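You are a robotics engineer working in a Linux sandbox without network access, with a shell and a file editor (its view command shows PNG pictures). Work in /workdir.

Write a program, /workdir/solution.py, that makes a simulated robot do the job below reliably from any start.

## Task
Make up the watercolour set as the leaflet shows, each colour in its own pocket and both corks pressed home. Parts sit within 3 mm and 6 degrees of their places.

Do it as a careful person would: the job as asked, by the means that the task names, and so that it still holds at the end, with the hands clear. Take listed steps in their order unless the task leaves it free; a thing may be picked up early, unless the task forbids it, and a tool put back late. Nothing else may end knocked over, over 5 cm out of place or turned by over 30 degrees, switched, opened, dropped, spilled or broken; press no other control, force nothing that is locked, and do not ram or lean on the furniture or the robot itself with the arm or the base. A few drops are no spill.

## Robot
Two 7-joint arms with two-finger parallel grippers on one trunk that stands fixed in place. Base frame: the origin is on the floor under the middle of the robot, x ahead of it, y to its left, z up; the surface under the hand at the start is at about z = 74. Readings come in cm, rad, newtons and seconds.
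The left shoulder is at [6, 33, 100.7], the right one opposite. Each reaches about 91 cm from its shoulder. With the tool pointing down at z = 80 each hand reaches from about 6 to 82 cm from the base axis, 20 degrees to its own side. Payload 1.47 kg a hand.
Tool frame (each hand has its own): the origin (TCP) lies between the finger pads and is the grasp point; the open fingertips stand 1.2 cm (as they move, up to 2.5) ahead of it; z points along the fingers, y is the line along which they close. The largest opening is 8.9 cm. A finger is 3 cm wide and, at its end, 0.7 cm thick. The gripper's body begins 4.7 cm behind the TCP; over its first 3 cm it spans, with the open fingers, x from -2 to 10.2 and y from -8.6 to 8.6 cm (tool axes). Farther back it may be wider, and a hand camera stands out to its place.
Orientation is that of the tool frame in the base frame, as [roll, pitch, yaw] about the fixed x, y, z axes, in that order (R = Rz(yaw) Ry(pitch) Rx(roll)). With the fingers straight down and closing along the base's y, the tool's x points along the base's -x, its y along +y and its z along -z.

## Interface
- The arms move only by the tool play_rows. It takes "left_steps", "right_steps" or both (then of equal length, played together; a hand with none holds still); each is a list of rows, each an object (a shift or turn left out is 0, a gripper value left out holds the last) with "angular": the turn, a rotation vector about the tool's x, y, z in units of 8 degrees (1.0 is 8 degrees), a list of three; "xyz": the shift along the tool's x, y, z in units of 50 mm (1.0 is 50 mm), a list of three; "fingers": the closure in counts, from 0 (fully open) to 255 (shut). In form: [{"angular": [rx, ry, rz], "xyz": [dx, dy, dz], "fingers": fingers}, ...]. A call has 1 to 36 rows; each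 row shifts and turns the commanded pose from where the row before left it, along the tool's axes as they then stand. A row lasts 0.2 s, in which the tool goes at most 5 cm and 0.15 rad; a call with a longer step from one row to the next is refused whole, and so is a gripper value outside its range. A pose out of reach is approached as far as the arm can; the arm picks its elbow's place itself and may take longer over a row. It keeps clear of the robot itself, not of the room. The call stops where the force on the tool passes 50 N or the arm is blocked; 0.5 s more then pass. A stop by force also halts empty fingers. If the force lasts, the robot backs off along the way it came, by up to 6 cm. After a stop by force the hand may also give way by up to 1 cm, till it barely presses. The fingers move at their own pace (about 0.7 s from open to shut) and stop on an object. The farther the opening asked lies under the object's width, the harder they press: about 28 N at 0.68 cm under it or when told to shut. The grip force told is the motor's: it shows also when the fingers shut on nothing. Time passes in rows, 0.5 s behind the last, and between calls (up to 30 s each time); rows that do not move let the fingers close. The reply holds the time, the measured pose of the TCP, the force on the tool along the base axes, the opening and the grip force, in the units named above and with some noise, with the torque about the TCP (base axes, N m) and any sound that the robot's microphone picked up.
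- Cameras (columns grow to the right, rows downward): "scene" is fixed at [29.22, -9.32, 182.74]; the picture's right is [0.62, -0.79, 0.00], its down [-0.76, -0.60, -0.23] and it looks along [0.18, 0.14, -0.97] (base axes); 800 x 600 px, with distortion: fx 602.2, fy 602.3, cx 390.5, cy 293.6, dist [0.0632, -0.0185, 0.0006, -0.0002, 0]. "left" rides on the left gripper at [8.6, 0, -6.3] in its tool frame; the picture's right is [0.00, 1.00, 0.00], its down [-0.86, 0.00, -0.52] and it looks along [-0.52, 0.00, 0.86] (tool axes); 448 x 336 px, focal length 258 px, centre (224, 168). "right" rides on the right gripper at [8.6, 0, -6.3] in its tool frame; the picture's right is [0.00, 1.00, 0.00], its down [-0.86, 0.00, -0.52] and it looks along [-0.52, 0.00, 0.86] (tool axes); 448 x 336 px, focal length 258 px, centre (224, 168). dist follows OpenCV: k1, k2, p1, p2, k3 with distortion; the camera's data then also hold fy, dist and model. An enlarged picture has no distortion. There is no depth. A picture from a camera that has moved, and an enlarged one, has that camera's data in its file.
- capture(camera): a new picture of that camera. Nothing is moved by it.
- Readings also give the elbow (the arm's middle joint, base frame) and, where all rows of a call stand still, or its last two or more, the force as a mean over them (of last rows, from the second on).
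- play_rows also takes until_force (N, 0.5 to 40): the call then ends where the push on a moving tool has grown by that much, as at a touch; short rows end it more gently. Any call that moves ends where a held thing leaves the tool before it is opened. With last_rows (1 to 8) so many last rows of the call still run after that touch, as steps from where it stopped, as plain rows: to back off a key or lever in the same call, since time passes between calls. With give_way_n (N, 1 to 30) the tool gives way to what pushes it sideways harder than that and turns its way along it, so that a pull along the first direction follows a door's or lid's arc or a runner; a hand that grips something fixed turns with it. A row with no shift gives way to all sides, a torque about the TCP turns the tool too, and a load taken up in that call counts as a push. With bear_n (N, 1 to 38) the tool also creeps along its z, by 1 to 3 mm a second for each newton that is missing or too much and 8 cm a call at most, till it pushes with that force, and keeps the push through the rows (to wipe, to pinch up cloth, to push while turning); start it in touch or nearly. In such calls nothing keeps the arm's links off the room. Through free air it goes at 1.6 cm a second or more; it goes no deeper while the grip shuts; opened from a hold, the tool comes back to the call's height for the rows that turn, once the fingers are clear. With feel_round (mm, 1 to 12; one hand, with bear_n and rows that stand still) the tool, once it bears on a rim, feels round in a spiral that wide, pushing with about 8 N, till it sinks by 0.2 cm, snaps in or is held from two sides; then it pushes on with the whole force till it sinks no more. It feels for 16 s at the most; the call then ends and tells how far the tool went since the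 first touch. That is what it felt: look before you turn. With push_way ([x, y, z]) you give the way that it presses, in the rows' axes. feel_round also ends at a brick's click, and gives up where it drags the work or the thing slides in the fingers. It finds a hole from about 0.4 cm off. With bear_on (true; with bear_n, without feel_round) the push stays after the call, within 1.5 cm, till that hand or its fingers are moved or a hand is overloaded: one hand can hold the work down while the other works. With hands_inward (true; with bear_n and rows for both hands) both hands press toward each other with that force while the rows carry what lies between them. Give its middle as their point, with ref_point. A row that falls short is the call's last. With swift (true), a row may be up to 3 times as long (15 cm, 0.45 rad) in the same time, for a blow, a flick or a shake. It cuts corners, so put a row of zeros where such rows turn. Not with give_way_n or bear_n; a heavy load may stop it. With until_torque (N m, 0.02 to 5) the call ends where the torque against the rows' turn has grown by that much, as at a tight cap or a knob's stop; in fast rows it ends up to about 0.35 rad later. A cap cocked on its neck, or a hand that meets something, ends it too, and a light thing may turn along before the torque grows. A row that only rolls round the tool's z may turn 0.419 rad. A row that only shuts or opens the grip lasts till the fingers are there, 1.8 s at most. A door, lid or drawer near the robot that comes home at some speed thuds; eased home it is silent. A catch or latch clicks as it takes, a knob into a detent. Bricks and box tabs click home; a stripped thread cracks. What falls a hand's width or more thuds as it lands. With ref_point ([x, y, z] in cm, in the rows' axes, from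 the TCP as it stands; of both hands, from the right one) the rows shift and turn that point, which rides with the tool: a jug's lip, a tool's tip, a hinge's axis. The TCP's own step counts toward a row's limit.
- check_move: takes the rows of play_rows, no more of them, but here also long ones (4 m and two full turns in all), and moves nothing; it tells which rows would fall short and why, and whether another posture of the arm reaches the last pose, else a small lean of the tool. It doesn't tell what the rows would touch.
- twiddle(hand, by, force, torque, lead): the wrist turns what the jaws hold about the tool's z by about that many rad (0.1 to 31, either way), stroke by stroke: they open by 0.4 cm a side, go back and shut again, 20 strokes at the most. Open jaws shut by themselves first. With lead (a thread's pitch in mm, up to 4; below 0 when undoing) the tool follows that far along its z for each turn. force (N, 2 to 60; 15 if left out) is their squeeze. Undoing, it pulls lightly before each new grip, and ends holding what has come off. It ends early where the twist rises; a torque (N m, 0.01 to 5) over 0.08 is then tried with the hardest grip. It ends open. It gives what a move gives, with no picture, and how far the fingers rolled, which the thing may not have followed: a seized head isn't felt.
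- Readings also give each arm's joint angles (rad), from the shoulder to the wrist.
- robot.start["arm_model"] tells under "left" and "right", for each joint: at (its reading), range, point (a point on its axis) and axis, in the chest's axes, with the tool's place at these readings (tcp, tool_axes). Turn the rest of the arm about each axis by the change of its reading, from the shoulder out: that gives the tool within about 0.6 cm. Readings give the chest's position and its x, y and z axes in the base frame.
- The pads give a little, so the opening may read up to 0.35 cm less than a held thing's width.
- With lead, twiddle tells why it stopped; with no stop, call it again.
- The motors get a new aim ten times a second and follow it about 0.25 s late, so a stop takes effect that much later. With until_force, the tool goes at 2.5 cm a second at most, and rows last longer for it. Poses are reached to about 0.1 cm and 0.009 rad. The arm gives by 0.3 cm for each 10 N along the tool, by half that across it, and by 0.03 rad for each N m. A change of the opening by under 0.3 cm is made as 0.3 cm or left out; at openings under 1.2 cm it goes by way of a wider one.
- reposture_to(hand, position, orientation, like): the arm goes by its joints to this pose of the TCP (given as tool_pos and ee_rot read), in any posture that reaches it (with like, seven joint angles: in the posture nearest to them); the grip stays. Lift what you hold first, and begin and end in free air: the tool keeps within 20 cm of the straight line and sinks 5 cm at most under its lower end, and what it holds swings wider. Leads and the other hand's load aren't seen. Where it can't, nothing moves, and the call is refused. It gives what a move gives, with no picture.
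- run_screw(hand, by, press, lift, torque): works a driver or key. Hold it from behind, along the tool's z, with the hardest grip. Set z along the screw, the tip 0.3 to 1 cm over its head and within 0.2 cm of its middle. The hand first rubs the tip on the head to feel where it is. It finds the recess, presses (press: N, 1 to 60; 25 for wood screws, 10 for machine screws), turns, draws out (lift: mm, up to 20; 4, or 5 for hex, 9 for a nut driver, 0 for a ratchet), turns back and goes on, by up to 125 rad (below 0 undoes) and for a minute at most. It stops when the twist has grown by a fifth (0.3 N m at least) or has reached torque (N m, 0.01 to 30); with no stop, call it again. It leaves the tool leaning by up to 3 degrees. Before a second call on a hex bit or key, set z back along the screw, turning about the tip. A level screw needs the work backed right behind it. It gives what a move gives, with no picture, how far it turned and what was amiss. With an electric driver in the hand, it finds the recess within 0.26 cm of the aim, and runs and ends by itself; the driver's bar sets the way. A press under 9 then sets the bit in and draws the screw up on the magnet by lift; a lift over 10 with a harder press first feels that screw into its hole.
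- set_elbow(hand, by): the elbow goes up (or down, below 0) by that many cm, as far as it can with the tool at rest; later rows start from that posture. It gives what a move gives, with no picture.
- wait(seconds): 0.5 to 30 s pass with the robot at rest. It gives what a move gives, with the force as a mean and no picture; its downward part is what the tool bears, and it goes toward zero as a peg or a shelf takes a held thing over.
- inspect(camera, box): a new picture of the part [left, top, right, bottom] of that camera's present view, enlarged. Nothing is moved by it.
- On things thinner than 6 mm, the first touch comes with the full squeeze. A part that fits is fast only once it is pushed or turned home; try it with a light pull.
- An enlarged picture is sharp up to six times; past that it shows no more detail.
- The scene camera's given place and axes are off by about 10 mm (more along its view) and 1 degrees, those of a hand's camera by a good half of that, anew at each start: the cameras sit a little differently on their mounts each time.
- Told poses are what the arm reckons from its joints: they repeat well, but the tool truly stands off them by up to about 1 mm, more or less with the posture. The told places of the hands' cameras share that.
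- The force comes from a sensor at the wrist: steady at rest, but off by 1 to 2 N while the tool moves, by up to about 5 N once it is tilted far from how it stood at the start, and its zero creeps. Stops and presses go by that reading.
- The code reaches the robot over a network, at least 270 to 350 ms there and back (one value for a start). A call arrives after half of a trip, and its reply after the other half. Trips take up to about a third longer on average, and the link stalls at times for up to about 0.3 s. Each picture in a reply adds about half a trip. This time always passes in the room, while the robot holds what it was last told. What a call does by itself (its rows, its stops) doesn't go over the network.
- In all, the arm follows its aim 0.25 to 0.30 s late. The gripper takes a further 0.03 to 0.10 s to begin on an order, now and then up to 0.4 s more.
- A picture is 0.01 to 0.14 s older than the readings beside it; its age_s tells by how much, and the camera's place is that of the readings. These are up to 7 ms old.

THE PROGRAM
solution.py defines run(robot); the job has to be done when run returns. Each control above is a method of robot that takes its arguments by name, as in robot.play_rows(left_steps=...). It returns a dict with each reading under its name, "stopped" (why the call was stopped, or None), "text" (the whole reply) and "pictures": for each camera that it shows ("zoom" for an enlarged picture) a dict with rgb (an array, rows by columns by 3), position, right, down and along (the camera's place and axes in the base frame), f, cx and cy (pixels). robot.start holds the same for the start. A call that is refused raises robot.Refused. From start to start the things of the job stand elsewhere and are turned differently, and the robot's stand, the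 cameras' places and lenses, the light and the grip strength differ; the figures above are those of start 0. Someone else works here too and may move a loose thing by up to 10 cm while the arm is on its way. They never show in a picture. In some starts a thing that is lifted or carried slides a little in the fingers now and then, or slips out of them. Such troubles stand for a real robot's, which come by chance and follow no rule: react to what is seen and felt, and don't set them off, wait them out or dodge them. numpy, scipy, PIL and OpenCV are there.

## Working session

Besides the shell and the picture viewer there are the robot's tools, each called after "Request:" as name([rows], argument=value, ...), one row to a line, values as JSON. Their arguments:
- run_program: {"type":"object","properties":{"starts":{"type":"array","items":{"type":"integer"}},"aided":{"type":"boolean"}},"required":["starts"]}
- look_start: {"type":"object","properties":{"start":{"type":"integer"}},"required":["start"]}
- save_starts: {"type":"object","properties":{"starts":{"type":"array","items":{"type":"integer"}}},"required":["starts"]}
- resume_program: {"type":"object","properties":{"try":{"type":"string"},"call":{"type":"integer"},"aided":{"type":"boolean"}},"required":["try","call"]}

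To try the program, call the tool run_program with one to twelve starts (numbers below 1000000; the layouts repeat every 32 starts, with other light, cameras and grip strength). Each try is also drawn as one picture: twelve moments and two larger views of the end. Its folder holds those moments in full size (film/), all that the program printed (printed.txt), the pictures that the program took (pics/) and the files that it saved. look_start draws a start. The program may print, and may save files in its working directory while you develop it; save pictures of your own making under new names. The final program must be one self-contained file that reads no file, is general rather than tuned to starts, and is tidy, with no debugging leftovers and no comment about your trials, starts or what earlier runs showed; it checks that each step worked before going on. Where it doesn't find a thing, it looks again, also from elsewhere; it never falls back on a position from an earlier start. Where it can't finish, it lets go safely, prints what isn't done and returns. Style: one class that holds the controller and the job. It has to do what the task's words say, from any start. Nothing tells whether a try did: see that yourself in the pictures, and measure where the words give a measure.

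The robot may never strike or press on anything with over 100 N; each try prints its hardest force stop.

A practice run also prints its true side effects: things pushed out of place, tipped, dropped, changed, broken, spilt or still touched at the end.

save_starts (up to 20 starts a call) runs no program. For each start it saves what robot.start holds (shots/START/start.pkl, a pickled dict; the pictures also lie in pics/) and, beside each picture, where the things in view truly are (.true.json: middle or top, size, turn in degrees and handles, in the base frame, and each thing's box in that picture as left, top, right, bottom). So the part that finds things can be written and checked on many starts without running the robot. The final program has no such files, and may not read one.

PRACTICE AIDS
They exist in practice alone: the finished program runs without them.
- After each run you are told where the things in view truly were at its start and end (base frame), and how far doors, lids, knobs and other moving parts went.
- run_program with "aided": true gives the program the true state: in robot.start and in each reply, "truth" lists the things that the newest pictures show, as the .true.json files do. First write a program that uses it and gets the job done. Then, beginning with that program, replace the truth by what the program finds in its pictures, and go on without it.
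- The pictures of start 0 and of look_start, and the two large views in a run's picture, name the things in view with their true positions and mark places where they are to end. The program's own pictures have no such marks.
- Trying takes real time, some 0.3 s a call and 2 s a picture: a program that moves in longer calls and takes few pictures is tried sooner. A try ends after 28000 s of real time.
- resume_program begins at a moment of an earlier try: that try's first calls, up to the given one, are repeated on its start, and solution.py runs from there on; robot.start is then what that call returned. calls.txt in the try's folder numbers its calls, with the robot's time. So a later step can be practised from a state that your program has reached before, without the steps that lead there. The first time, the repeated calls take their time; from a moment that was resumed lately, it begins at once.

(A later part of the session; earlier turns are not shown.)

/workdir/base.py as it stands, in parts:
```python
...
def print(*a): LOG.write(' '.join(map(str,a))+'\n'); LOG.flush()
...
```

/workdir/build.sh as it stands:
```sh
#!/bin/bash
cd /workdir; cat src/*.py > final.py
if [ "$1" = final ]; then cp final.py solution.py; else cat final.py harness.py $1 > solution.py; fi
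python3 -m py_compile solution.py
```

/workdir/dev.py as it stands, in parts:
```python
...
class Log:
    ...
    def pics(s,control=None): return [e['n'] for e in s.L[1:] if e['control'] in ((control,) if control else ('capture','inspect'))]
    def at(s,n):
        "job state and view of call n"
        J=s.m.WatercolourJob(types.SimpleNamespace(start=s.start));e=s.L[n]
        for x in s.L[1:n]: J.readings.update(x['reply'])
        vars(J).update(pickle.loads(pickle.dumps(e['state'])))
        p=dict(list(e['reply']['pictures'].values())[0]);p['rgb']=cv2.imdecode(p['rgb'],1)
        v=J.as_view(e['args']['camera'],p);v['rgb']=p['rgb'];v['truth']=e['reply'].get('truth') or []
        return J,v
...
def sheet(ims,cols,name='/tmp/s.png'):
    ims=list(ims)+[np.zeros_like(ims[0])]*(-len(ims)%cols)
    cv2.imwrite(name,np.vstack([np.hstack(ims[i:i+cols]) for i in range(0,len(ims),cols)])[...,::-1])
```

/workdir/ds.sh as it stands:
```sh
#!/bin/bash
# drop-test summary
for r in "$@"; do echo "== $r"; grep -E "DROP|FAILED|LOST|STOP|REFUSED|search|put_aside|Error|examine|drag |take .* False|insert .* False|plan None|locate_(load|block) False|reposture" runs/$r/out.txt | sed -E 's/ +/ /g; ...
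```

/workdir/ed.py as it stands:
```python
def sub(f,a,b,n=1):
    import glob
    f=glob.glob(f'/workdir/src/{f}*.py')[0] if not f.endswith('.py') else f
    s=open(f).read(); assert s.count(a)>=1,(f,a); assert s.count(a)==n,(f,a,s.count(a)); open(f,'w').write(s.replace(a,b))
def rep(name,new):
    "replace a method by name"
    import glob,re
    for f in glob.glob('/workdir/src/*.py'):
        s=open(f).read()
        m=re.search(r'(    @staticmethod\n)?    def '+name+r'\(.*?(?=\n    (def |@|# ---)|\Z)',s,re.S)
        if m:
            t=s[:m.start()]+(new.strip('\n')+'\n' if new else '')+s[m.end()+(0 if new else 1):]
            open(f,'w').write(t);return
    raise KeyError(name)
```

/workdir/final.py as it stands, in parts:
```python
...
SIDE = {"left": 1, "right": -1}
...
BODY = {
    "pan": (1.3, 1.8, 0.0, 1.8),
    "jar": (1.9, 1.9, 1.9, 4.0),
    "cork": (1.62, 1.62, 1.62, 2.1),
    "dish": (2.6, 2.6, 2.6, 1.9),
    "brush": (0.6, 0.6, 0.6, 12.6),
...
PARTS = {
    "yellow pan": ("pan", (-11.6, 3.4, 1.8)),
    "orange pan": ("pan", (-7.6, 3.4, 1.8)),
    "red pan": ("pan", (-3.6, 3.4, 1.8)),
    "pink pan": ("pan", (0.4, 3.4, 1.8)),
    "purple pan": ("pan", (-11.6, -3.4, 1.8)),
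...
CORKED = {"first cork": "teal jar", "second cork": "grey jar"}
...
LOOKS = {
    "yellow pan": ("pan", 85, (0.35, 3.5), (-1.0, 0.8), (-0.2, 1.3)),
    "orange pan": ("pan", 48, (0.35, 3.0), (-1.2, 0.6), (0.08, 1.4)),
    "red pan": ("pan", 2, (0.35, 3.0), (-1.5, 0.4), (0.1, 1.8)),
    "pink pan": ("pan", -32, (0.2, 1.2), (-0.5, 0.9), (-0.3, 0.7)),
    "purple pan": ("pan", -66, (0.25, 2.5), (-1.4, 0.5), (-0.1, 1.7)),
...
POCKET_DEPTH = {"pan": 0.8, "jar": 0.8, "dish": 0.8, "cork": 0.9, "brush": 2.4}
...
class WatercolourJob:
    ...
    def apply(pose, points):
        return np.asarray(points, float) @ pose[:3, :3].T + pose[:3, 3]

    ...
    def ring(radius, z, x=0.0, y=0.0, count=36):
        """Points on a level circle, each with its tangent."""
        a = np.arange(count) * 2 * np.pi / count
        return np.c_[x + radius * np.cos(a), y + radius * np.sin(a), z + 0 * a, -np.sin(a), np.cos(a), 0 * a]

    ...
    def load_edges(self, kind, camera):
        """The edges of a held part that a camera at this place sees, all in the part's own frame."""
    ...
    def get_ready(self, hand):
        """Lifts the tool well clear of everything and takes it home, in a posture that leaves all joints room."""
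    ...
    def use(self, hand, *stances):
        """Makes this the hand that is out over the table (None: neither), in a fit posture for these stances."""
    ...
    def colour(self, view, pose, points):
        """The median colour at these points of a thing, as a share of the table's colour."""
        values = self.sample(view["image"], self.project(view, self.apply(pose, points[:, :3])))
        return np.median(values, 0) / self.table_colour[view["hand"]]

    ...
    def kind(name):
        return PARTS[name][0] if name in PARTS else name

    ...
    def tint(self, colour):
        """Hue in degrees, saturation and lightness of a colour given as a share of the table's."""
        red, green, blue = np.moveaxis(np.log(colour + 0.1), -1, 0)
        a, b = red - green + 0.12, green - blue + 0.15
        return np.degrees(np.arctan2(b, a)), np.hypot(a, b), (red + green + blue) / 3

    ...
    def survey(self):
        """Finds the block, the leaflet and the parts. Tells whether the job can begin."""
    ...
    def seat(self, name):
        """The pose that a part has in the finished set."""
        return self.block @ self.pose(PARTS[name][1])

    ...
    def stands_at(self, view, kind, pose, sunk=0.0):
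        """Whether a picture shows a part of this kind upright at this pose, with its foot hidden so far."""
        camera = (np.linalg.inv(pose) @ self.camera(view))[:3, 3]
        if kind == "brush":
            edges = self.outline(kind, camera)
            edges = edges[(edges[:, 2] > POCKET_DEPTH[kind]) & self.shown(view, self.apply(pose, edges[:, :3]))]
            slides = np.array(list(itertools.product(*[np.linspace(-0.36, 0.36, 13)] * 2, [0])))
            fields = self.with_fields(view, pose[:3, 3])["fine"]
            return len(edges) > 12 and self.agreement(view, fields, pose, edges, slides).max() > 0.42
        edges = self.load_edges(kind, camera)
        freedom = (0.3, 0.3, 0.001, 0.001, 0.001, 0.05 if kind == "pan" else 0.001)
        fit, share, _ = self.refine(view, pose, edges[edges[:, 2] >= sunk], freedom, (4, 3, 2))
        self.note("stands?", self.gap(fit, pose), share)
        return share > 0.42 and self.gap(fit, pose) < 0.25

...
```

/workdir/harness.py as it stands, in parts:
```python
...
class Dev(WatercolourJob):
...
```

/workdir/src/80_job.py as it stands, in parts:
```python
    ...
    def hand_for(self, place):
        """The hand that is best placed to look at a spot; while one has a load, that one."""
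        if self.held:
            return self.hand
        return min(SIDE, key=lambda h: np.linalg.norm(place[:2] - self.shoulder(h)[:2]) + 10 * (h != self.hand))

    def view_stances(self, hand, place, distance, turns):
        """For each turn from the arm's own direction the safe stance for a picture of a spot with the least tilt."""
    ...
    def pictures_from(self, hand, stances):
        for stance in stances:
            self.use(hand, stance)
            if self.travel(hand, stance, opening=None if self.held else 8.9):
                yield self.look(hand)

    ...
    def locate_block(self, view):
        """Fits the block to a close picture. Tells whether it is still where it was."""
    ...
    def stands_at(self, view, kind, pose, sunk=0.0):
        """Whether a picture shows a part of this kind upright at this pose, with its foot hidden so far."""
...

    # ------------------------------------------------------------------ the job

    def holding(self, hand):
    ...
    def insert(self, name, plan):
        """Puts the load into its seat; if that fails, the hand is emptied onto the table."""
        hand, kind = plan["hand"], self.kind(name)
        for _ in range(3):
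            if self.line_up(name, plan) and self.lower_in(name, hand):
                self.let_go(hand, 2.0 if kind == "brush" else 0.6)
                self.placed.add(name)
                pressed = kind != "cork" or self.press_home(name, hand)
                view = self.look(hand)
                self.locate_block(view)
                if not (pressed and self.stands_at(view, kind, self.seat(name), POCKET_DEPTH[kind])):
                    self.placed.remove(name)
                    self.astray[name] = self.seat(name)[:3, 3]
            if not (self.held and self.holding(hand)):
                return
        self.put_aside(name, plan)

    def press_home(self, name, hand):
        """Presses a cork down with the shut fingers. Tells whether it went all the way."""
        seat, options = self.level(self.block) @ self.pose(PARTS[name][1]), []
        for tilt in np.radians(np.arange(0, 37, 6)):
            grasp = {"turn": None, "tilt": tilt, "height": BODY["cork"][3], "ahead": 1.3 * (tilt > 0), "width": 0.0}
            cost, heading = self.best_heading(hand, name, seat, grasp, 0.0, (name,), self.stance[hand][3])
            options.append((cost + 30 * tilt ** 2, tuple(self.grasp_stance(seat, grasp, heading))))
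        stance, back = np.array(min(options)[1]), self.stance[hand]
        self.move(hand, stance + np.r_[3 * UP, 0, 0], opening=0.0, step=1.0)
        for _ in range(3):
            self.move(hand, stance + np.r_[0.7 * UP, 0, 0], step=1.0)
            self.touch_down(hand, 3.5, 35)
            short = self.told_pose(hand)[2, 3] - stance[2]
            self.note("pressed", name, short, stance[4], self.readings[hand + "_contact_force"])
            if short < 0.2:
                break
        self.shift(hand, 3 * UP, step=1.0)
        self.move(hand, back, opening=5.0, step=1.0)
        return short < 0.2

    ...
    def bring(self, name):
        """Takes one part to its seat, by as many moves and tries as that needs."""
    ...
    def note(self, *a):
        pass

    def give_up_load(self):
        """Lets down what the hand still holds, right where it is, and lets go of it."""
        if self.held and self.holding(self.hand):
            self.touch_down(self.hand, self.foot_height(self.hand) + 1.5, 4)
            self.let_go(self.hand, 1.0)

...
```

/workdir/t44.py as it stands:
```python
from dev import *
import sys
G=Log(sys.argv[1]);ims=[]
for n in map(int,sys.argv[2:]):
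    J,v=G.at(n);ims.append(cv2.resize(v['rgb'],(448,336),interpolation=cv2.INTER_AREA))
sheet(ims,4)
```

```bash
cd /workdir && for r in 6 7; do W=170 ./ds.sh 018_start$r | grep -E "==|teal" | head -9; done; W=170 ./ds.sh 018_start13 | grep -A12 "second cork" | head -30; for r in 6 7 10 12 13; do W=140 ./ds.sh 018_start$r | grep -E "==|FAILED|STOP|drag|put_aside|False$|False T|take" | grep -v DROP | head -12; done
```

```text
== 018_start6
[332] DROP teal jar True [51.49 -6.9 83.14 -0.17 1.25]
== 018_start7
[252] DROP teal jar True [60.53 7.62 82.12 0.52 1.25]
[436] DROP second cork True [ 50.57 -26.89 84.85 0.49 1.25]
[437] holding LOST 4.06
[438] reposture -0.40
[452] examine second cork [ 53.05 -20.34 77.65] None T[59.9, -19.3, 80.0] y179.0 t0 z[78.9, 81.0] | T[57.7, -22.2, 77.6] y126.0 t180 z[76.6, 78.7]
[462] examine second cork [ 53.11 -26.63 77.65] None T[59.9, -19.3, 80.0] y179.0 t0 z[78.9, 81.0] | T[57.7, -22.2, 77.6] y126.0 t180 z[76.6, 78.7]
[470] examine second cork [ 57.8 -21.84 77.65] None T[59.9, -19.3, 80.0] y179.0 t0 z[78.9, 81.0] | T[57.7, -22.2, 77.6] y126.0 t180 z[76.6, 78.7]
[486] examine second cork [ 48.44 -21.95 75.62] None T[59.9, -19.3, 80.0] y179.0 t0 z[78.9, 81.0] | T[57.7, -22.2, 77.6] y126.0 t180 z[76.6, 78.7]
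[585] DROP brush True [53.9 -1.99 89.72 1.43 0. ]
[586] holding LOST 1.95
[607] examine brush [ 63.44 -14.51 74.6 ] None T[60.6, 27.2, 74.6] y89.0 t90 z[73.8, 75.5]
[615] examine brush [63.19 -6.01 74.6 ] None T[60.6, 27.2, 74.6] y89.0 t90 z[73.8, 75.5]
[623] examine brush [ 63.69 -17.26 74.6 ] None T[60.6, 27.2, 74.6] y89.0 t90 z[73.8, 75.5]
[636] examine brush [60.58 27.15 74.6 ] ([60.5 27.13 74.6 ] [ 1. -0.03 0. ]) T[60.6, 27.2, 74.6] y89.0 t90 z[73.8, 75.5]
[643] locate_block False <56.00 -13.91 74.01 y-86.7 t0.0> T[56.0, -13.9, 76.1] y-87.0 t0 z[74.0, 78.2]
[645] search_block True <55.78 -13.81 74.00 y-86.7 t0.0>
[667] reposture -0.12
[671] examine second cork [ 58.09 -22.99 77.65] None T[59.9, -19.3, 80.0] y179.0 t0 z[78.9, 81.0] | T[58.3, -22.3, 77.6] y125.0 t180 z[76.6, 78.7]
[693] examine second cork [ 48.51 -25.26 75.62] None T[59.9, -19.3, 80.0] y179.0 t0 z[78.9, 81.0] | T[58.3, -22.3, 77.6] y125.0 t180 z[76.6, 78.7]
[693] reposture 0.16
[703] examine second cork [ 49.26 -17.76 78.22] None T[59.9, -19.3, 80.0] y179.0 t0 z[78.9, 81.0] | T[58.3, -22.3, 77.6] y125.0 t180 z[76.6, 78.7]
[711] examine second cork [ 49.01 -13.26 78.22] None T[59.9, -19.3, 80.0] y179.0 t0 z[78.9, 81.0] | T[58.3, -22.3, 77.6] y125.0 t180 z[76.6, 78.7]
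[723] examine second cork [ 49.72 -27.38 78.22] None T[59.9, -19.3, 80.0] y179.0 t0 z[78.9, 81.0] | T[58.3, -22.3, 77.6] y125.0 t180 z[76.6, 78.7]
== 018_start6
[82] STOP play_rows stopped in row 1 (right hand): the held thing left the tool; the commanded pose is now the measured one
[82] travel FAILED right [ 54.04 -18.8 82.69 -0.7 0.21] [70.29 2.51 81.13 0.05 0.22] (-2.12 -1.26 2.08 1.01 1.00 1.13 0.12)
[83] insert orange pan False T[69.3, 2.5, 74.9] y-152.0 t0 z[74.0, 75.8]
== 018_start7
== 018_start10
[375] STOP play_rows stopped in row 3 (right hand): the held thing left the tool; the commanded pose is now the measured one
[376] take grey jar False 4.63
== 018_start12
[207] STOP play_rows stopped in row 4 (left hand): the held thing left the tool; the commanded pose is now the measured one
[207] travel FAILED left [52.66 -6.19 82.44 0.03 0. ] [45.36 -4.75 82.43 -0.58 -0.01] (-1.74 -0.55 2.43 1.88 0.46 0.89 -0.12)
[208] insert purple pan False T[41.2, -5.1, 75.3] y112.0 t90 z[74.0, 76.6]
[528] STOP play_rows stopped in row 4 (right hand): the held thing left the tool; the commanded pose is now the measured one
[529] take brush False 1.95
== 018_start13
[144] take blue pan False 5.57
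```

```bash
cd /workdir && grep -E "^\[(470|671|643|144) " runs/018_start13/out.txt | cut -c1-200; grep -E "spots" runs/018_start13/out.txt | awk -F'[[ ]' '$2>436 && $2<475' | cut -c1-220; python3 t44.py 018_start13 464 466 468 470 667 669 671 643
```

```text
[144 327s]   take blue pan False 5.57
[144 327s] retrieve blue pan True 32.22
[470 1123s]     fit second cork 0.40 [ 57.59 -22.17  76.91] [0. 0. 1.]
[470 1123s]   examine second cork [ 57.8  -21.84  77.65] None T[59.9, -19.3, 80.0] y179.0 t0 z[78.9, 81.0] | T[57.7, -22.2, 77.6] y126.0 t180 z[76.6, 78.7]
[643 1579s]     locate_block False <56.00 -13.91 74.01 y-86.7 t0.0> T[56.0, -13.9, 76.1] y-87.0 t0 z[74.0, 78.2]
[671 1653s]     stands? 0.15 0.61
[671 1653s]     stands? 0.15 0.54
[671 1653s]     stands? 0.10 0.40
[671 1653s]     stands? 0.14 0.38
[671 1653s]     fit second cork 0.62 [ 60.09 -25.23  79.64] [ 0.59 -0.14  0.79]
[671 1653s]   examine second cork [ 58.09 -22.99  77.65] None T[59.9, -19.3, 80.0] y179.0 t0 z[78.9, 81.0] | T[58.3, -22.3, 77.6] y125.0 t180 z[76.6, 78.7]
[442 1050s]   spots ((0.51 [ 53.11 -26.63  77.65]) (0.47 [ 53.36 -20.88  77.65]) (0.47 [ 57.86 -22.88  77.65]) (0.37 [ 56.61 -19.38  78.22]))
[444 1055s]   spots ((0.58 [ 53.05 -20.34  77.65]) (0.51 [ 53.11 -26.63  77.65]) (0.52 [ 57.8  -21.84  77.65]) (0.47 [ 53.36 -20.88  77.65]))
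[454 1085s]   spots ((0.51 [ 53.11 -26.63  77.65]) (0.52 [ 57.8  -21.84  77.65]) (0.50 [ 52.98 -21.26  77.65]) (0.46 [ 53.23 -26.76  77.65]))
[472 1132s]   spots ((0.43 [ 53.3  -26.59  77.65]) (0.42 [ 58.23 -22.01  77.65]) (0.37 [ 56.8  -26.59  78.22]) (0.37 [ 56.61 -19.38  78.22]))
[474 1138s]   spots ((0.45 [ 53.31 -27.42  77.65]) (0.43 [ 53.3  -26.59  77.65]) (0.41 [ 49.56 -24.67  75.62]) (0.42 [ 58.23 -22.01  77.65]))Traceback (most recent call last):
  File "/workdir/t44.py", line 5, in <module>
    J,v=G.at(n);ims.append(cv2.resize(v['rgb'],(448,336),interpolation=cv2.INTER_AREA))
        ~~~~^^^
  File "/workdir/dev.py", line 15, in at
    vars(J).update(pickle.loads(pickle.dumps(e['state'])))
    ~~~~~~~~~~~~~~^^^^^^^^^^^^^^^^^^^^^^^^^^^^^^^^^^^^^^^^
TypeError: 'NoneType' object is not iterable
```

```bash
cd /workdir && cat > t44.py <<'E'
from dev import *
import sys
G=Log(sys.argv[1]);ims=[]
for n in map(int,sys.argv[2:]):
    n=[k for k in G.pics() if k<=n][-1]
    J,v=G.at(n);ims.append(cv2.resize(v['rgb'],(448,336),interpolation=cv2.INTER_AREA))
sheet(ims,4)
E
python3 t44.py 018_start13 464 466 468 470 667 669 671 643
```

```text
(no output)
```

View /tmp/s.png

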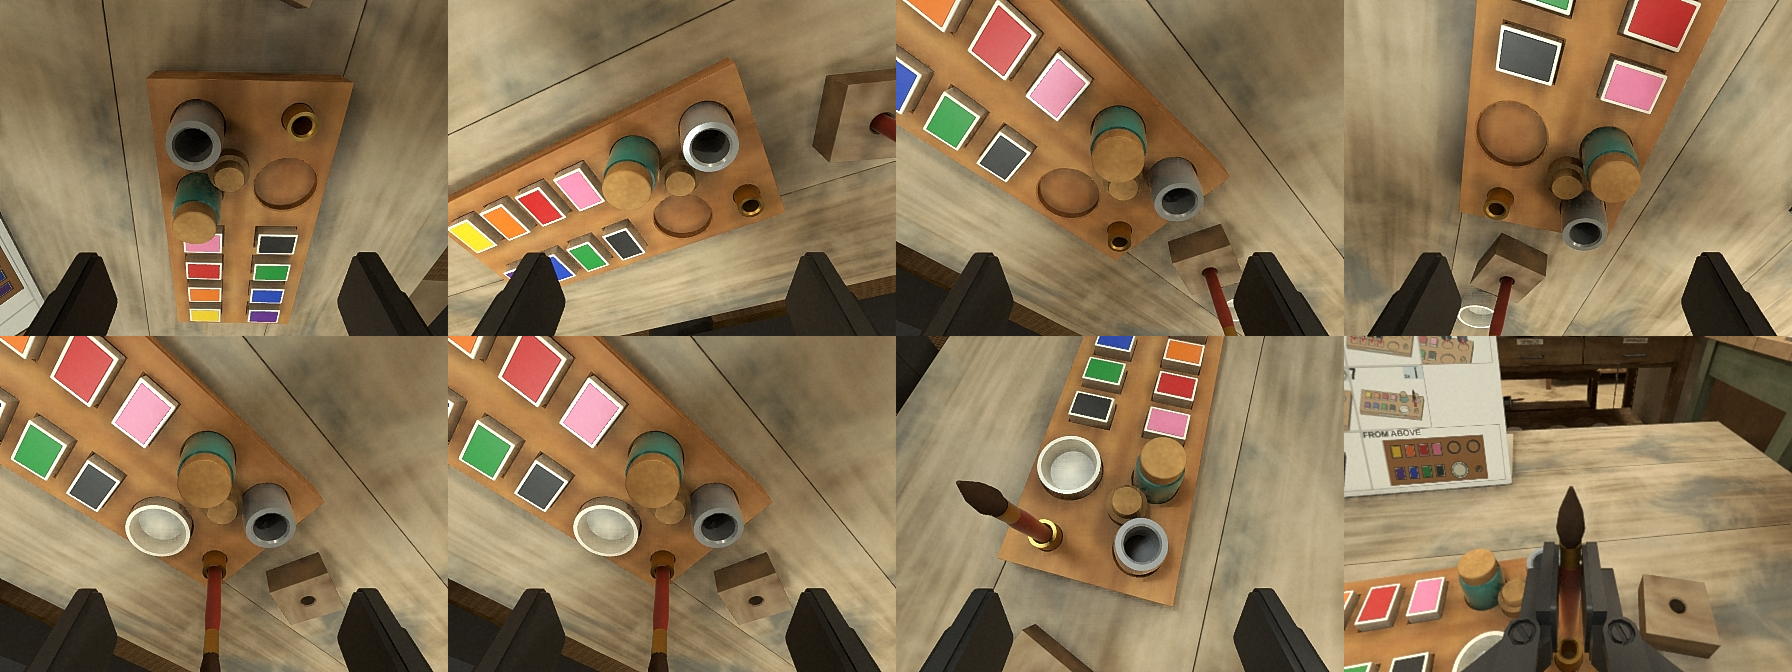

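```bash
cd /workdir && cat > e56.py <<'E'
from ed import *
sub('80','''        edges = self.load_edges(kind, camera)
''','''        if kind == "cork":      # an open jar's rim has much the same edges
            hue, saturation, _ = self.tint(self.colour(view, pose, self.ring(0.9, BODY[kind][3])))
            if saturation < 0.2 or abs(hue - LOOKS[kind][1]) > 35:
                return False
        edges = self.load_edges(kind, camera)
''')
E
python3 e56.py && ./build.sh && cat > ck.py <<'E'
"""checks end truth printed in runs/*/ from aided logs is not available unaided: use result text pasted to file"""
E
ls runs/018_start10
```

```text
calls.txt
film
film.png
log.pkl
out.txt
pics
printed.txt
solution.py
```

Request:
run_program(starts=[46,47,48,51,52,54,55,56])

```text
start 46: the program ran to its end; ended at 556 s after 278 calls; force stops 0; side effects: none; picture: runs/019_start46/film.png
truly, at the start (base frame, cm): beech paint block middle [52.7, -20.3, 76.1], turned 7.0 degrees; yellow paint pan middle [50.9, 14.4, 74.9], turned -74.0 degrees; orange paint pan middle [63.6, 1.5, 74.9], turned -11.0 degrees; red paint pan middle [44.2, 30.1, 74.9], turned -41.0 degrees; pink paint pan middle [40.1, -7.4, 74.9], turned 125.0 degrees; purple paint pan middle [55.2, 3.2, 74.9], turned -56.0 degrees; blue paint pan middle [43.7, 3.8, 74.9], turned 117.0 degrees; green paint pan middle [66.9, 8.9, 74.9], turned 4.0 degrees; black paint pan middle [61.7, 11.6, 74.9], turned -29.0 degrees; teal water jar middle [58.7, -44.5, 76.0], turned 85.0 degrees; grey water jar middle [49.6, -56.3, 76.0], turned 121.0 degrees; mixing dish middle [49.1, -41.4, 74.9], turned -42.0 degrees; wash brush middle [65.3, -36.4, 80.9], turned -66.0 degrees; cork stopper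 middle [69.7, -53.4, 75.0], turned 134.0 degrees; cork stopper middle [41.6, -35.2, 75.0], turned -46.0 degrees; drilled brush block middle [65.3, -36.4, 75.5], turned -66.0 degrees
truly, at the end (base frame, cm): beech paint block middle [52.7, -20.3, 76.1], turned 7.0 degrees; yellow paint pan middle [40.8, -18.3, 76.7], turned -173.0 degrees; orange paint pan middle [44.8, -17.8, 76.7], turned 7.0 degrees; red paint pan middle [48.8, -17.4, 76.7], turned 7.0 degrees; pink paint pan middle [52.7, -16.9, 76.7], turned -174.0 degrees; purple paint pan middle [41.6, -25.1, 76.7], turned -173.0 degrees; blue paint pan middle [45.6, -24.6, 76.7], turned -173.0 degrees; green paint pan middle [49.5, -24.2, 76.7], turned 7.0 degrees; black paint pan middle [53.6, -23.7, 76.7], turned 7.0 degrees; teal water jar middle [57.9, -16.1, 77.8], turned 116.0 degrees; grey water jar middle [63.9, -15.3, 77.8], turned 166.0 degrees; mixing dish middle [59.6, -23.2, 76.7], turned -66.0 degrees; wash brush middle [65.5, -22.4, 82.1], turned -53.0 degrees; cork stopper middle [57.9, -16.1, 80.0], turned 171.0 degrees; cork stopper middle [63.9, -15.3, 80.0], turned -26.0 degrees; drilled brush block middle [65.3, -36.4, 75.5], turned -66.0 degrees

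start 47: the program ran to its end; ended at 721 s after 343 calls; force stops 0; side effects: none; picture: runs/019_start47/film.png
truly, at the start (base frame, cm): beech paint block middle [56.3, 3.1, 76.1], turned -92.0 degrees; yellow paint pan middle [44.8, 52.0, 74.9], turned 157.0 degrees; orange paint pan middle [37.5, 1.2, 74.9], turned 178.0 degrees; red paint pan middle [44.4, 37.4, 74.9], turned 160.0 degrees; pink paint pan middle [65.3, 23.3, 74.9], turned -115.0 degrees; purple paint pan middle [71.5, 7.8, 74.9], turned -128.0 degrees; blue paint pan middle [58.9, 41.1, 74.9], turned 32.0 degrees; green paint pan middle [59.5, 21.6, 74.9], turned 96.0 degrees; black paint pan middle [48.5, 24.0, 74.9], turned -39.0 degrees; teal water jar middle [41.5, -16.2, 76.0], turned 79.0 degrees; grey water jar middle [49.4, -29.9, 76.0], turned 25.0 degrees; mixing dish middle [72.2, -22.2, 74.9], turned -154.0 degrees; wash brush middle [62.6, -18.0, 80.9], turned -107.0 degrees; cork stopper middle [56.3, -36.3, 75.0], turned 147.0 degrees; cork stopper middle [79.3, -27.4, 75.0], turned 86.0 degrees; drilled brush block middle [62.6, -18.0, 75.5], turned -107.0 degrees
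truly, at the end (base frame, cm): beech paint block middle [56.3, 3.2, 76.1], turned -92.0 degrees; yellow paint pan middle [60.1, 14.6, 76.7], turned 87.0 degrees; orange paint pan middle [60.0, 10.6, 76.7], turned 88.0 degrees; red paint pan middle [59.9, 6.6, 76.7], turned 88.0 degrees; pink paint pan middle [59.7, 2.6, 76.7], turned 87.0 degrees; purple paint pan middle [53.4, 14.9, 76.7], turned -92.0 degrees; blue paint pan middle [53.2, 10.8, 76.7], turned -92.0 degrees; green paint pan middle [53.1, 6.9, 76.7], turned 88.0 degrees; black paint pan middle [52.9, 2.8, 76.7], turned -92.0 degrees; teal water jar middle [59.7, -2.6, 77.8], turned 27.0 degrees; grey water jar middle [59.5, -8.6, 77.8], turned 71.0 degrees; mixing dish middle [52.4, -3.1, 76.7], turned -121.0 degrees; wash brush middle [52.2, -9.1, 82.1], turned -94.0 degrees; cork stopper middle [59.7, -2.6, 80.0], turned -180.0 degrees; cork stopper middle [59.5, -8.6, 80.0], turned 112.0 degrees

start 48: the program ran to its end; ended at 562 s after 276 calls; force stops 0; side effects: none; picture: runs/019_start48/film.png
truly, at the start (base frame, cm): beech paint block middle [63.3, -10.3, 76.1], turned 88.0 degrees; yellow paint pan middle [43.7, 17.5, 74.9], turned -49.0 degrees; orange paint pan middle [62.0, 10.3, 74.9], turned -53.0 degrees; red paint pan middle [54.9, 14.0, 74.9], turned 145.0 degrees; pink paint pan middle [71.1, 11.5, 74.9], turned 39.0 degrees; purple paint pan middle [47.6, -14.3, 74.9], turned 120.0 degrees; blue paint pan middle [54.8, 24.4, 74.9], turned -145.0 degrees; green paint pan middle [47.3, 2.0, 74.9], turned 152.0 degrees; black paint pan middle [72.1, 19.1, 74.9], turned 1.0 degrees; teal water jar middle [53.4, -45.8, 76.0], turned -10.0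 degrees; grey water jar middle [55.5, -34.5, 76.0], turned -106.0 degrees; mixing dish middle [47.9, -23.6, 74.9], turned -162.0 degrees; wash brush middle [77.8, -35.4, 80.9], turned -71.0 degrees; cork stopper middle [62.4, -29.6, 75.0], turned -79.0 degrees; cork stopper middle [62.2, -47.1, 75.0], turned -36.0 degrees; drilled brush block middle [77.8, -35.4, 75.5], turned -71.0 degrees
truly, at the end (base frame, cm): beech paint block middle [63.4, -10.3, 76.1], turned 88.0 degrees; yellow paint pan middle [59.6, -21.8, 76.7], turned -92.0 degrees; orange paint pan middle [59.7, -17.9, 76.7], turned -92.0 degrees; red paint pan middle [59.9, -13.8, 76.7], turned -91.0 degrees; pink paint pan middle [60.0, -9.8, 76.7], turned -92.0 degrees; purple paint pan middle [66.4, -22.0, 76.7], turned 88.0 degrees; blue paint pan middle [66.6, -18.1, 76.7], turned -92.0 degrees; green paint pan middle [66.7, -14.0, 76.7], turned -92.0 degrees; black paint pan middle [66.8, -10.0, 76.7], turned -91.0 degrees; grey water jar middle [60.1, 1.4, 77.8], turned -56.0 degrees; mixing dish middle [67.2, -4.0, 76.7], turned -119.0 degrees; wash brush middle [67.3, 2.0, 82.1], turned -36.0 degrees; cork stopper middle [60.1, 1.4, 80.0], turned -95.0 degrees; drilled brush block middle [77.8, -35.4, 75.5], turned -71.0 degrees

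start 51: the program ran to its end; ended at 706 s after 332 calls; force stops 0; side effects: none; picture: runs/019_start51/film.png
truly, at the start (base frame, cm): beech paint block middle [54.0, -5.2, 76.1], turned -168.0 degrees; yellow paint pan middle [70.1, 26.7, 74.9], turned -35.0 degrees; orange paint pan middle [58.2, 38.2, 74.9], turned -22.0 degrees; red paint pan middle [43.6, 12.0, 74.9], turned 56.0 degrees; pink paint pan middle [49.7, 21.2, 74.9], turned -117.0 degrees; purple paint pan middle [38.9, 28.4, 74.9], turned 82.0 degrees; blue paint pan middle [46.5, 36.5, 74.9], turned -124.0 degrees; green paint pan middle [68.8, 9.2, 74.9], turned -110.0 degrees; black paint pan middle [59.9, 12.5, 74.9], turned -49.0 degrees; teal water jar middle [75.5, -15.5, 76.0], turned 107.0 degrees; grey water jar middle [57.0, -46.9, 76.0], turned 30.0 degrees; mixing dish middle [38.5, -21.9, 74.9], turned -147.0 degrees; wash brush middle [58.6, -28.1, 80.9], turned -59.0 degrees; cork stopper middle [49.9, -22.4, 75.0], turned 6.0 degrees; cork stopper middle [35.8, -34.6, 75.0], turned 82.0 degrees; drilled brush block middle [58.6, -28.1, 75.5], turned -59.0 degrees
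truly, at the end (base frame, cm): beech paint block middle [54.0, -5.2, 76.1], turned -168.0 degrees; yellow paint pan middle [66.1, -6.1, 76.7], turned 12.0 degrees; orange paint pan middle [62.2, -6.9, 76.7], turned 12.0 degrees; red paint pan middle [58.2, -7.8, 76.7], turned 12.0 degrees; pink paint pan middle [54.3, -8.6, 76.7], turned -168.0 degrees; purple paint pan middle [64.7, 0.5, 76.7], turned -168.0 degrees; blue paint pan middle [60.8, -0.3, 76.7], turned -168.0 degrees; green paint pan middle [56.8, -1.1, 76.7], turned 12.0 degrees; black paint pan middle [52.9, -2.0, 76.7], turned 12.0 degrees; teal water jar middle [49.3, -9.8, 77.8], turned 91.0 degrees; grey water jar middle [43.4, -11.1, 77.8], turned 76.0 degrees; mixing dish middle [47.0, -3.0, 76.7], turned -100.0 degrees; wash brush middle [41.2, -4.2, 82.1], turned -25.0 degrees; cork stopper middle [49.3, -9.8, 80.0], turned 20.0 degrees; cork stopper middle [43.4, -11.1, 80.0], turned 116.0 degrees; drilled brush block middle [58.6, -28.1, 75.5], turned -59.0 degrees

start 52: the program ran to its end; ended at 497 s after 254 calls; force stops 0; side effects: none; picture: runs/019_start52/film.png
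truly, at the start (base frame, cm): beech paint block middle [65.0, 2.9, 76.1], turned -84.0 degrees; yellow paint pan middle [67.3, 39.7, 74.9], turned 103.0 degrees; orange paint pan middle [49.1, 12.5, 74.9], turned -134.0 degrees; red paint pan middle [51.3, -3.5, 74.9], turned -156.0 degrees; pink paint pan middle [59.1, 50.1, 74.9], turned 46.0 degrees; purple paint pan middle [43.2, 43.1, 74.9], turned 22.0 degrees; blue paint pan middle [59.0, 22.3, 74.9], turned 123.0 degrees; green paint pan middle [55.0, 44.2, 74.9], turned -112.0 degrees; black paint pan middle [69.4, 26.9, 74.9], turned -42.0 degrees; teal water jar middle [42.7, -14.9, 76.0], turned -93.0 degrees; grey water jar middle [74.6, -22.9, 76.0], turned -166.0 degrees; mixing dish middle [52.0, -35.3, 74.9], turned 106.0 degrees; wash brush middle [58.9, -21.5, 80.9], turned -121.0 degrees; cork stopper middle [63.7, -30.1, 75.0], turned 167.0 degrees; cork stopper middle [43.3, 0.7, 75.0], turned -112.0 degrees; drilled brush block middle [58.9, -21.5, 75.5], turned -121.0 degrees
truly, at the end (base frame, cm): beech paint block middle [65.0, 2.9, 76.1], turned -83.0 degrees; yellow paint pan middle [67.1, 14.8, 76.7], turned 96.0 degrees; orange paint pan middle [67.6, 10.8, 76.7], turned 96.0 degrees; red paint pan middle [68.0, 6.9, 76.7], turned 97.0 degrees; pink paint pan middle [68.4, 2.8, 76.7], turned -83.0 degrees; purple paint pan middle [60.3, 14.0, 76.7], turned -83.0 degrees; blue paint pan middle [60.8, 10.0, 76.7], turned 97.0 degrees; green paint pan middle [61.3, 6.0, 76.7], turned 96.0 degrees; black paint pan middle [61.7, 2.1, 76.7], turned -84.0 degrees; teal water jar middle [69.3, -2.2, 77.8], turned -85.0 degrees; grey water jar middle [70.0, -8.2, 77.8], turned -123.0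 degrees; mixing dish middle [62.2, -3.8, 76.7], turned 166.0 degrees; wash brush middle [62.8, -9.8, 82.1], turned -111.0 degrees; cork stopper middle [69.3, -2.2, 80.0], turned -170.0 degrees; cork stopper middle [70.0, -8.2, 80.0], turned -148.0 degrees; drilled brush block middle [58.9, -21.5, 75.5], turned -121.0 degrees

start 54: the program ran to its end; ended at 551 s after 279 calls; force stops 0; side effects: none; picture: runs/019_start54/film.png
truly, at the start (base frame, cm): beech paint block middle [57.8, -17.3, 76.1], turned -82.0 degrees; yellow paint pan middle [52.0, 23.1, 74.9], turned -115.0 degrees; orange paint pan middle [54.6, 30.7, 74.9], turned -21.0 degrees; red paint pan middle [60.7, 4.4, 74.9], turned 109.0 degrees; pink paint pan middle [52.9, 8.3, 74.9], turned 179.0 degrees; purple paint pan middle [36.8, -11.8, 74.9], turned -71.0 degrees; blue paint pan middle [42.7, -8.2, 74.9], turned 127.0 degrees; green paint pan middle [62.0, 16.4, 74.9], turned -51.0 degrees; black paint pan middle [42.6, 29.0, 74.9], turned 172.0 degrees; teal water jar middle [62.5, -48.9, 76.0], turned 173.0 degrees; grey water jar middle [72.8, -31.1, 76.0], turned -163.0 degrees; mixing dish middle [49.5, -50.4, 74.9], turned 80.0 degrees; wash brush middle [69.0, -41.4, 80.9], turned -71.0 degrees; cork stopper middle [43.1, -27.5, 75.0], turned -145.0 degrees; cork stopper middle [46.5, -39.9, 75.0], turned -21.0 degrees; drilled brush block middle [69.0, -41.4, 75.5], turned -71.0 degrees
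truly, at the end (base frame, cm): beech paint block middle [57.9, -17.3, 76.1], turned -82.0 degrees; yellow paint pan middle [59.5, -5.4, 76.7], turned -82.0 degrees; orange paint pan middle [60.1, -9.3, 76.7], turned -81.0 degrees; red paint pan middle [60.7, -13.3, 76.7], turned 99.0 degrees; pink paint pan middle [61.2, -17.2, 76.7], turned 98.0 degrees; purple paint pan middle [52.8, -6.4, 76.7], turned -82.0 degrees; blue paint pan middle [53.4, -10.3, 76.7], turned 98.0 degrees; green paint pan middle [54.0, -14.3, 76.7], turned -82.0 degrees; black paint pan middle [54.5, -18.3, 76.7], turned 98.0 degrees; teal water jar middle [62.3, -22.3, 77.8], turned -160.0 degrees; grey water jar middle [63.1, -28.3, 77.8], turned 155.0 degrees; mixing dish middle [55.3, -24.1, 76.7], turned 141.0 degrees; wash brush middle [56.1, -30.1, 82.1], turned -60.0 degrees; cork stopper middle [63.1, -28.3, 80.0], turned -148.0 degrees; cork stopper middle [62.3, -22.3, 80.0], turned 0.0 degrees; drilled brush block middle [69.0, -41.4, 75.5], turned -71.0 degrees

start 55: the program ran to its end; ended at 585 s after 282 calls; force stops 0; side effects: none; picture: runs/019_start55/film.png
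truly, at the start (base frame, cm): beech paint block middle [55.5, -18.2, 76.1], turned 3.0 degrees; yellow paint pan middle [48.6, 1.3, 74.9], turned 160.0 degrees; orange paint pan middle [56.2, -5.8, 74.9], turned -60.0 degrees; red paint pan middle [48.0, -5.6, 74.9], turned -64.0 degrees; pink paint pan middle [70.1, 4.2, 74.9], turned 84.0 degrees; purple paint pan middle [46.2, 12.2, 74.9], turned -115.0 degrees; blue paint pan middle [54.9, 1.1, 74.9], turned -59.0 degrees; green paint pan middle [36.9, 11.6, 74.9], turned 73.0 degrees; black paint pan middle [62.1, 23.8, 74.9], turned 99.0 degrees; teal water jar middle [41.8, -51.4, 76.0], turned -42.0 degrees; grey water jar middle [54.8, -30.3, 76.0], turned 15.0 degrees; mixing dish middle [61.0, -50.3, 74.9], turned 21.0 degrees; wash brush middle [66.4, -38.1, 80.9], turned -94.0 degrees; cork stopper middle [54.2, -46.7, 75.0], turned -10.0 degrees; cork stopper middle [41.3, -32.8, 75.0], turned 13.0 degrees; drilled brush block middle [66.4, -38.1, 75.5], turned -94.0 degrees
truly, at the end (base frame, cm): beech paint block middle [55.5, -18.2, 76.1], turned 3.0 degrees; yellow paint pan middle [43.8, -15.4, 76.7], turned -177.0 degrees; orange paint pan middle [47.8, -15.1, 76.7], turned 3.0 degrees; red paint pan middle [51.7, -15.0, 76.7], turned -178.0 degrees; pink paint pan middle [55.8, -14.7, 76.7], turned -177.0 degrees; purple paint pan middle [44.1, -22.1, 76.7], turned -177.0 degrees; blue paint pan middle [48.1, -21.9, 76.7], turned 3.0 degrees; green paint pan middle [52.1, -21.8, 76.7], turned 3.0 degrees; black paint pan middle [56.0, -21.6, 76.7], turned -177.0 degrees; teal water jar middle [61.0, -14.3, 77.8], turned 3.0 degrees; grey water jar middle [67.0, -14.0, 77.8], turned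 29.0 degrees; mixing dish middle [62.1, -21.5, 76.7], turned 4.0 degrees; wash brush middle [68.1, -21.2, 82.1], turned -79.0 degrees; cork stopper middle [61.0, -14.3, 80.0], turned 25.0 degrees; cork stopper middle [67.0, -14.0, 80.0], turned 29.0 degrees; drilled brush block middle [66.4, -38.1, 75.5], turned -94.0 degrees

start 56: the program ran to its end; ended at 522 s after 261 calls; force stops 0; side effects: none; picture: runs/019_start56/film.png
truly, at the start (base frame, cm): beech paint block middle [57.0, -15.7, 76.1], turned 11.0 degrees; yellow paint pan middle [62.6, 8.9, 74.9], turned 127.0 degrees; orange paint pan middle [51.2, 17.0, 74.9], turned 54.0 degrees; red paint pan middle [60.9, 16.6, 74.9], turned 16.0 degrees; pink paint pan middle [55.8, 32.6, 74.9], turned -32.0 degrees; purple paint pan middle [64.2, -0.4, 74.9], turned 48.0 degrees; blue paint pan middle [52.6, 3.7, 74.9], turned 7.0 degrees; green paint pan middle [69.6, 22.1, 74.9], turned 78.0 degrees; black paint pan middle [50.7, 30.6, 74.9], turned -2.0 degrees; teal water jar middle [77.4, -26.9, 76.0], turned -30.0 degrees; grey water jar middle [69.0, -42.0, 76.0], turned 6.0 degrees; mixing dish middle [60.0, -45.9, 74.9], turned 47.0 degrees; wash brush middle [60.5, -31.1, 80.9], turned -99.0 degrees; cork stopper middle [49.5, -32.0, 75.0], turned 74.0 degrees; cork stopper middle [80.7, -37.5, 75.0], turned -164.0 degrees; drilled brush block middle [60.5, -31.1, 75.5], turned -99.0 degrees
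truly, at the end (base frame, cm): beech paint block middle [57.1, -15.7, 76.1], turned 11.0 degrees; yellow paint pan middle [45.0, -14.6, 76.7], turned 11.0 degrees; orange paint pan middle [49.0, -13.9, 76.7], turned 11.0 degrees; red paint pan middle [52.9, -13.1, 76.7], turned 11.0 degrees; pink paint pan middle [56.9, -12.3, 76.7], turned 11.0 degrees; purple paint pan middle [46.4, -21.3, 76.7], turned 11.0 degrees; blue paint pan middle [50.3, -20.5, 76.7], turned 11.0 degrees; green paint pan middle [54.3, -19.7, 76.7], turned 11.0 degrees; black paint pan middle [58.1, -19.0, 76.7], turned 11.0 degrees; teal water jar middle [61.9, -11.0, 77.8], turned -13.0 degrees; grey water jar middle [67.8, -9.8, 77.8], turned 35.0 degrees; mixing dish middle [64.1, -18.0, 76.7], turned 29.0 degrees; wash brush middle [70.0, -16.8, 82.1], turned -87.0 degrees; cork stopper middle [61.9, -11.0, 80.0], turned 124.0 degrees; cork stopper middle [67.8, -9.8, 80.0], turned -139.0 degrees; drilled brush block middle [60.5, -31.1, 75.5], turned -99.0 degrees
```

```bash
cd /workdir && W=130 ./ds.sh $(cd runs; ls -d 019*) | grep -v examine; for r in runs/019*; do grep -E "lowered|pressed" $r/out.txt | awk '{printf "%s ", $0}' | sed -E 's/\[[0-9]+ [0-9]+s\] +//g; s/lowered [a-z]+ [a-z]* ?0.00 //g; s/\([^)]*\)//g; s/pressed [a-z]+ cork/P/g; s/  +/ /g'; echo; done
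```

```text
== 019_start46
[59] search grey jar True
[136] search blue pan True
[209] reposture 0.06
== 019_start47
[46] search yellow pan True
[170] STOP play_rows stopped in row 8 (left hand): the held thing left the tool; the commanded pose is now the measured one
[170] travel FAILED left [59.64 -2.48 83.01 -1.11 0. ] [54.67 -6.24 85.03 -1.07 0. ] (-0.08 1.07 1.23 1.42 -1.01 1.35 0.12)
[171] holding LOST 4.63
[171] insert teal jar False 
[301] STOP play_rows stopped in row 5 (right hand): the held thing left the tool; the commanded pose is now the measured one
[301] travel FAILED right [52.42 -3.1 82.22 0.83 0. ] [ 72.26 -22.18 89.95 0.16 0.01] (-0.24 0.91 0.74 1.07 -0.58 1.35 0.26)
[302] holding LOST 6.01
[302] insert dish False 
== 019_start48
== 019_start51
[61] search second cork True
[129] holding LOST 4.40
[130] take purple pan False 4.40
[148] STOP play_rows stopped in row 7 (left hand): the held thing left the tool; the commanded pose is now the measured one
[148] travel FAILED left [64.51 0.69 82.48 -1.36 0. ] [52.3 18.31 82.43 -0.68 -0.01] (-0.81 0.64 1.21 2.11 -0.76 0.94 0.16)
[149] holding LOST 3.37
[149] insert purple pan False 
== 019_start52
== 019_start54
[61] search dish True
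== 019_start55
[61] search teal jar True
== 019_start56
0.04 0.03 -0.01 -0.01 -0.03 -0.04 -0.04 0.05 0.03 0.08 0.16 P 0.06 0.00 0.17 P 0.08 0.00 0.01 -0.04 
-0.10 0.53 -0.09 -0.07 -0.07 -0.08 -0.04 -0.08 -0.05 -0.02 -0.10 0.07 P 0.01 0.00 0.17 P 0.06 0.00 -0.05 -0.16 
0.04 0.02 0.03 -0.27 0.04 0.56 -0.01 0.65 0.04 -0.08 0.03 0.01 0.14 P 0.07 0.00 0.11 P 0.05 0.00 0.01 -0.13 
-0.14 -0.21 0.00 0.03 -0.09 -0.09 -0.09 -0.12 0.03 0.06 0.16 P 0.08 0.00 0.17 P 0.08 0.00 0.06 0.00 
-0.07 -0.05 0.01 -0.07 -0.05 -0.08 -0.02 -0.07 -0.06 0.01 0.16 P 0.08 0.10 0.13 P 0.08 0.00 0.01 -0.10 
-0.02 -0.02 -0.05 -0.01 -0.02 0.01 -0.03 -0.05 0.60 0.06 0.10 0.20 P 0.12 0.00 0.20 P 0.17 0.00 0.07 0.06 
0.03 0.05 0.07 0.05 0.04 0.09 0.08 0.07 0.05 0.06 0.12 P 0.02 0.00 0.21 P 0.05 0.00 0.06 0.09 
-0.13 0.03 -0.00 -0.11 0.18 -0.10 -0.13 -0.11 -0.03 -0.02 0.09 P 0.05 0.00 0.12 P 0.04 0.00 -0.02 -0.08 
```

View /workdir/runs/019_start48/film.png

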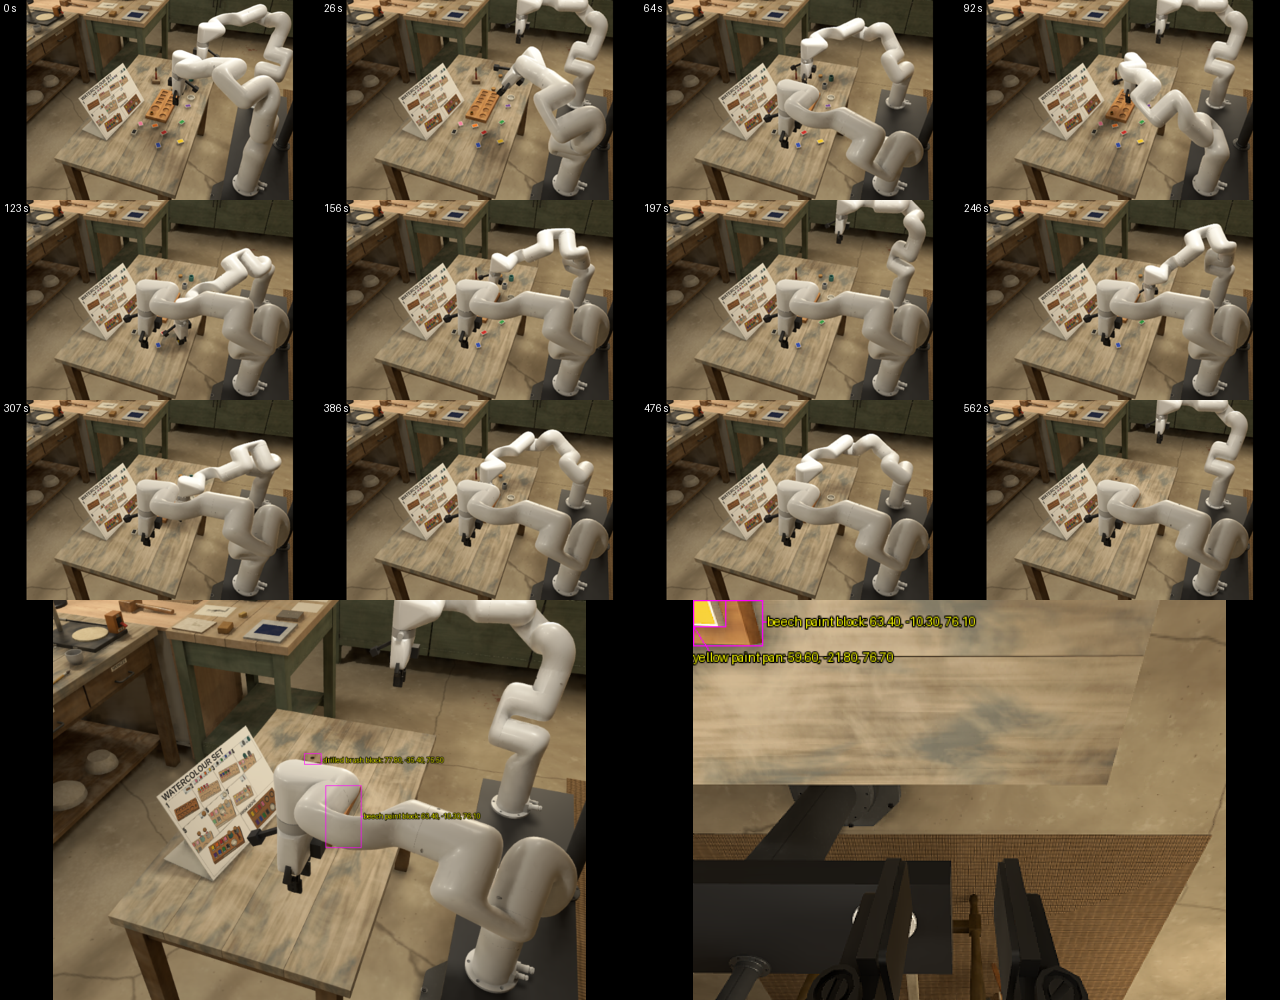

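```bash
cd /workdir && cat > e57.py <<'E'
from ed import *
sub('80','short < 0.2','short < 0.3',2)
rep('run','''
    def review(self):
        """Looks the set over. A part that isn't seen in its seat counts as astray; a cork vouches for its jar."""
        doubtful = self.placed - {jar for cork, jar in CORKED.items() if cork in self.placed}
        for turn, x in itertools.product((0.0, 0.9, -0.9), (8.0, -6.0)):
            place = self.apply(self.block, (x, 0, BODY["block"][3]))
            hand = self.hand_for(place)
            for view in self.pictures_from(hand, self.view_stances(hand, place, 25, [turn]) if doubtful else ()):
                self.locate_block(view)
                doubtful = {name for name in doubtful if not self.is_seated(view, name)}
        self.note("review", doubtful)
        for name in doubtful:
            self.unseat(name)

    def assemble(self):
        """Goes through the leaflet's steps that are still open."""
        for name in PARTS:
            if name not in CORKED or CORKED[name] in self.placed:
                try:
                    self.bring(name)
                except self.robot.Refused as refusal:
                    print(f"A move with the {name} was refused: {refusal}")
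                self.give_up_load()

    def run(self):
        for hand in SIDE:
            self.get_ready(hand)
        if self.survey():
            self.assemble()
            self.review()
            self.assemble()
        self.use(None)
        missing = [name for name in PARTS if name not in self.placed]
        print("Not done: " + ", ".join(missing) if missing else "The set is made up.")
''')
sub('80','''                if not (pressed and self.stands_at(view, kind, self.seat(name), POCKET_DEPTH[kind])):
                    self.placed.remove(name)
                    self.astray[name] = self.seat(name)[:3, 3]
''','''                if not (pressed and self.is_seated(view, name)):
                    self.unseat(name)
''')
sub('80','''    # ------------------------------------------------------------------ the job
''','''    def is_seated(self, view, name):
        return self.stands_at(view, self.kind(name), self.seat(name), POCKET_DEPTH[self.kind(name)])

    def unseat(self, name):
        self.placed.remove(name)
        self.astray[name] = self.seat(name)[:3, 3]

    # ------------------------------------------------------------------ the job
''')
E
python3 e57.py; tail -5 src/80_job.py; cat src/90_run.py; cat > drag.py <<'E'

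_forced = set()
_pt = Dev.plan_turn
def _plan_turn(self, name, pose):
    if name not in _forced:
        _forced.add(name); return None
    return _pt(self, name, pose)
Dev.plan_turn = _plan_turn
SEED = 2; ONBLOCK = 0.3; NPAN = 3; NOTHER = 2
E
./build.sh "drop.py drag.py"
```

```text
            self.review()
            self.assemble()
        self.use(None)
        missing = [name for name in PARTS if name not in self.placed]
        print("Not done: " + ", ".join(missing) if missing else "The set is made up.")


def run(robot):
    WatercolourJob(robot).run()
```

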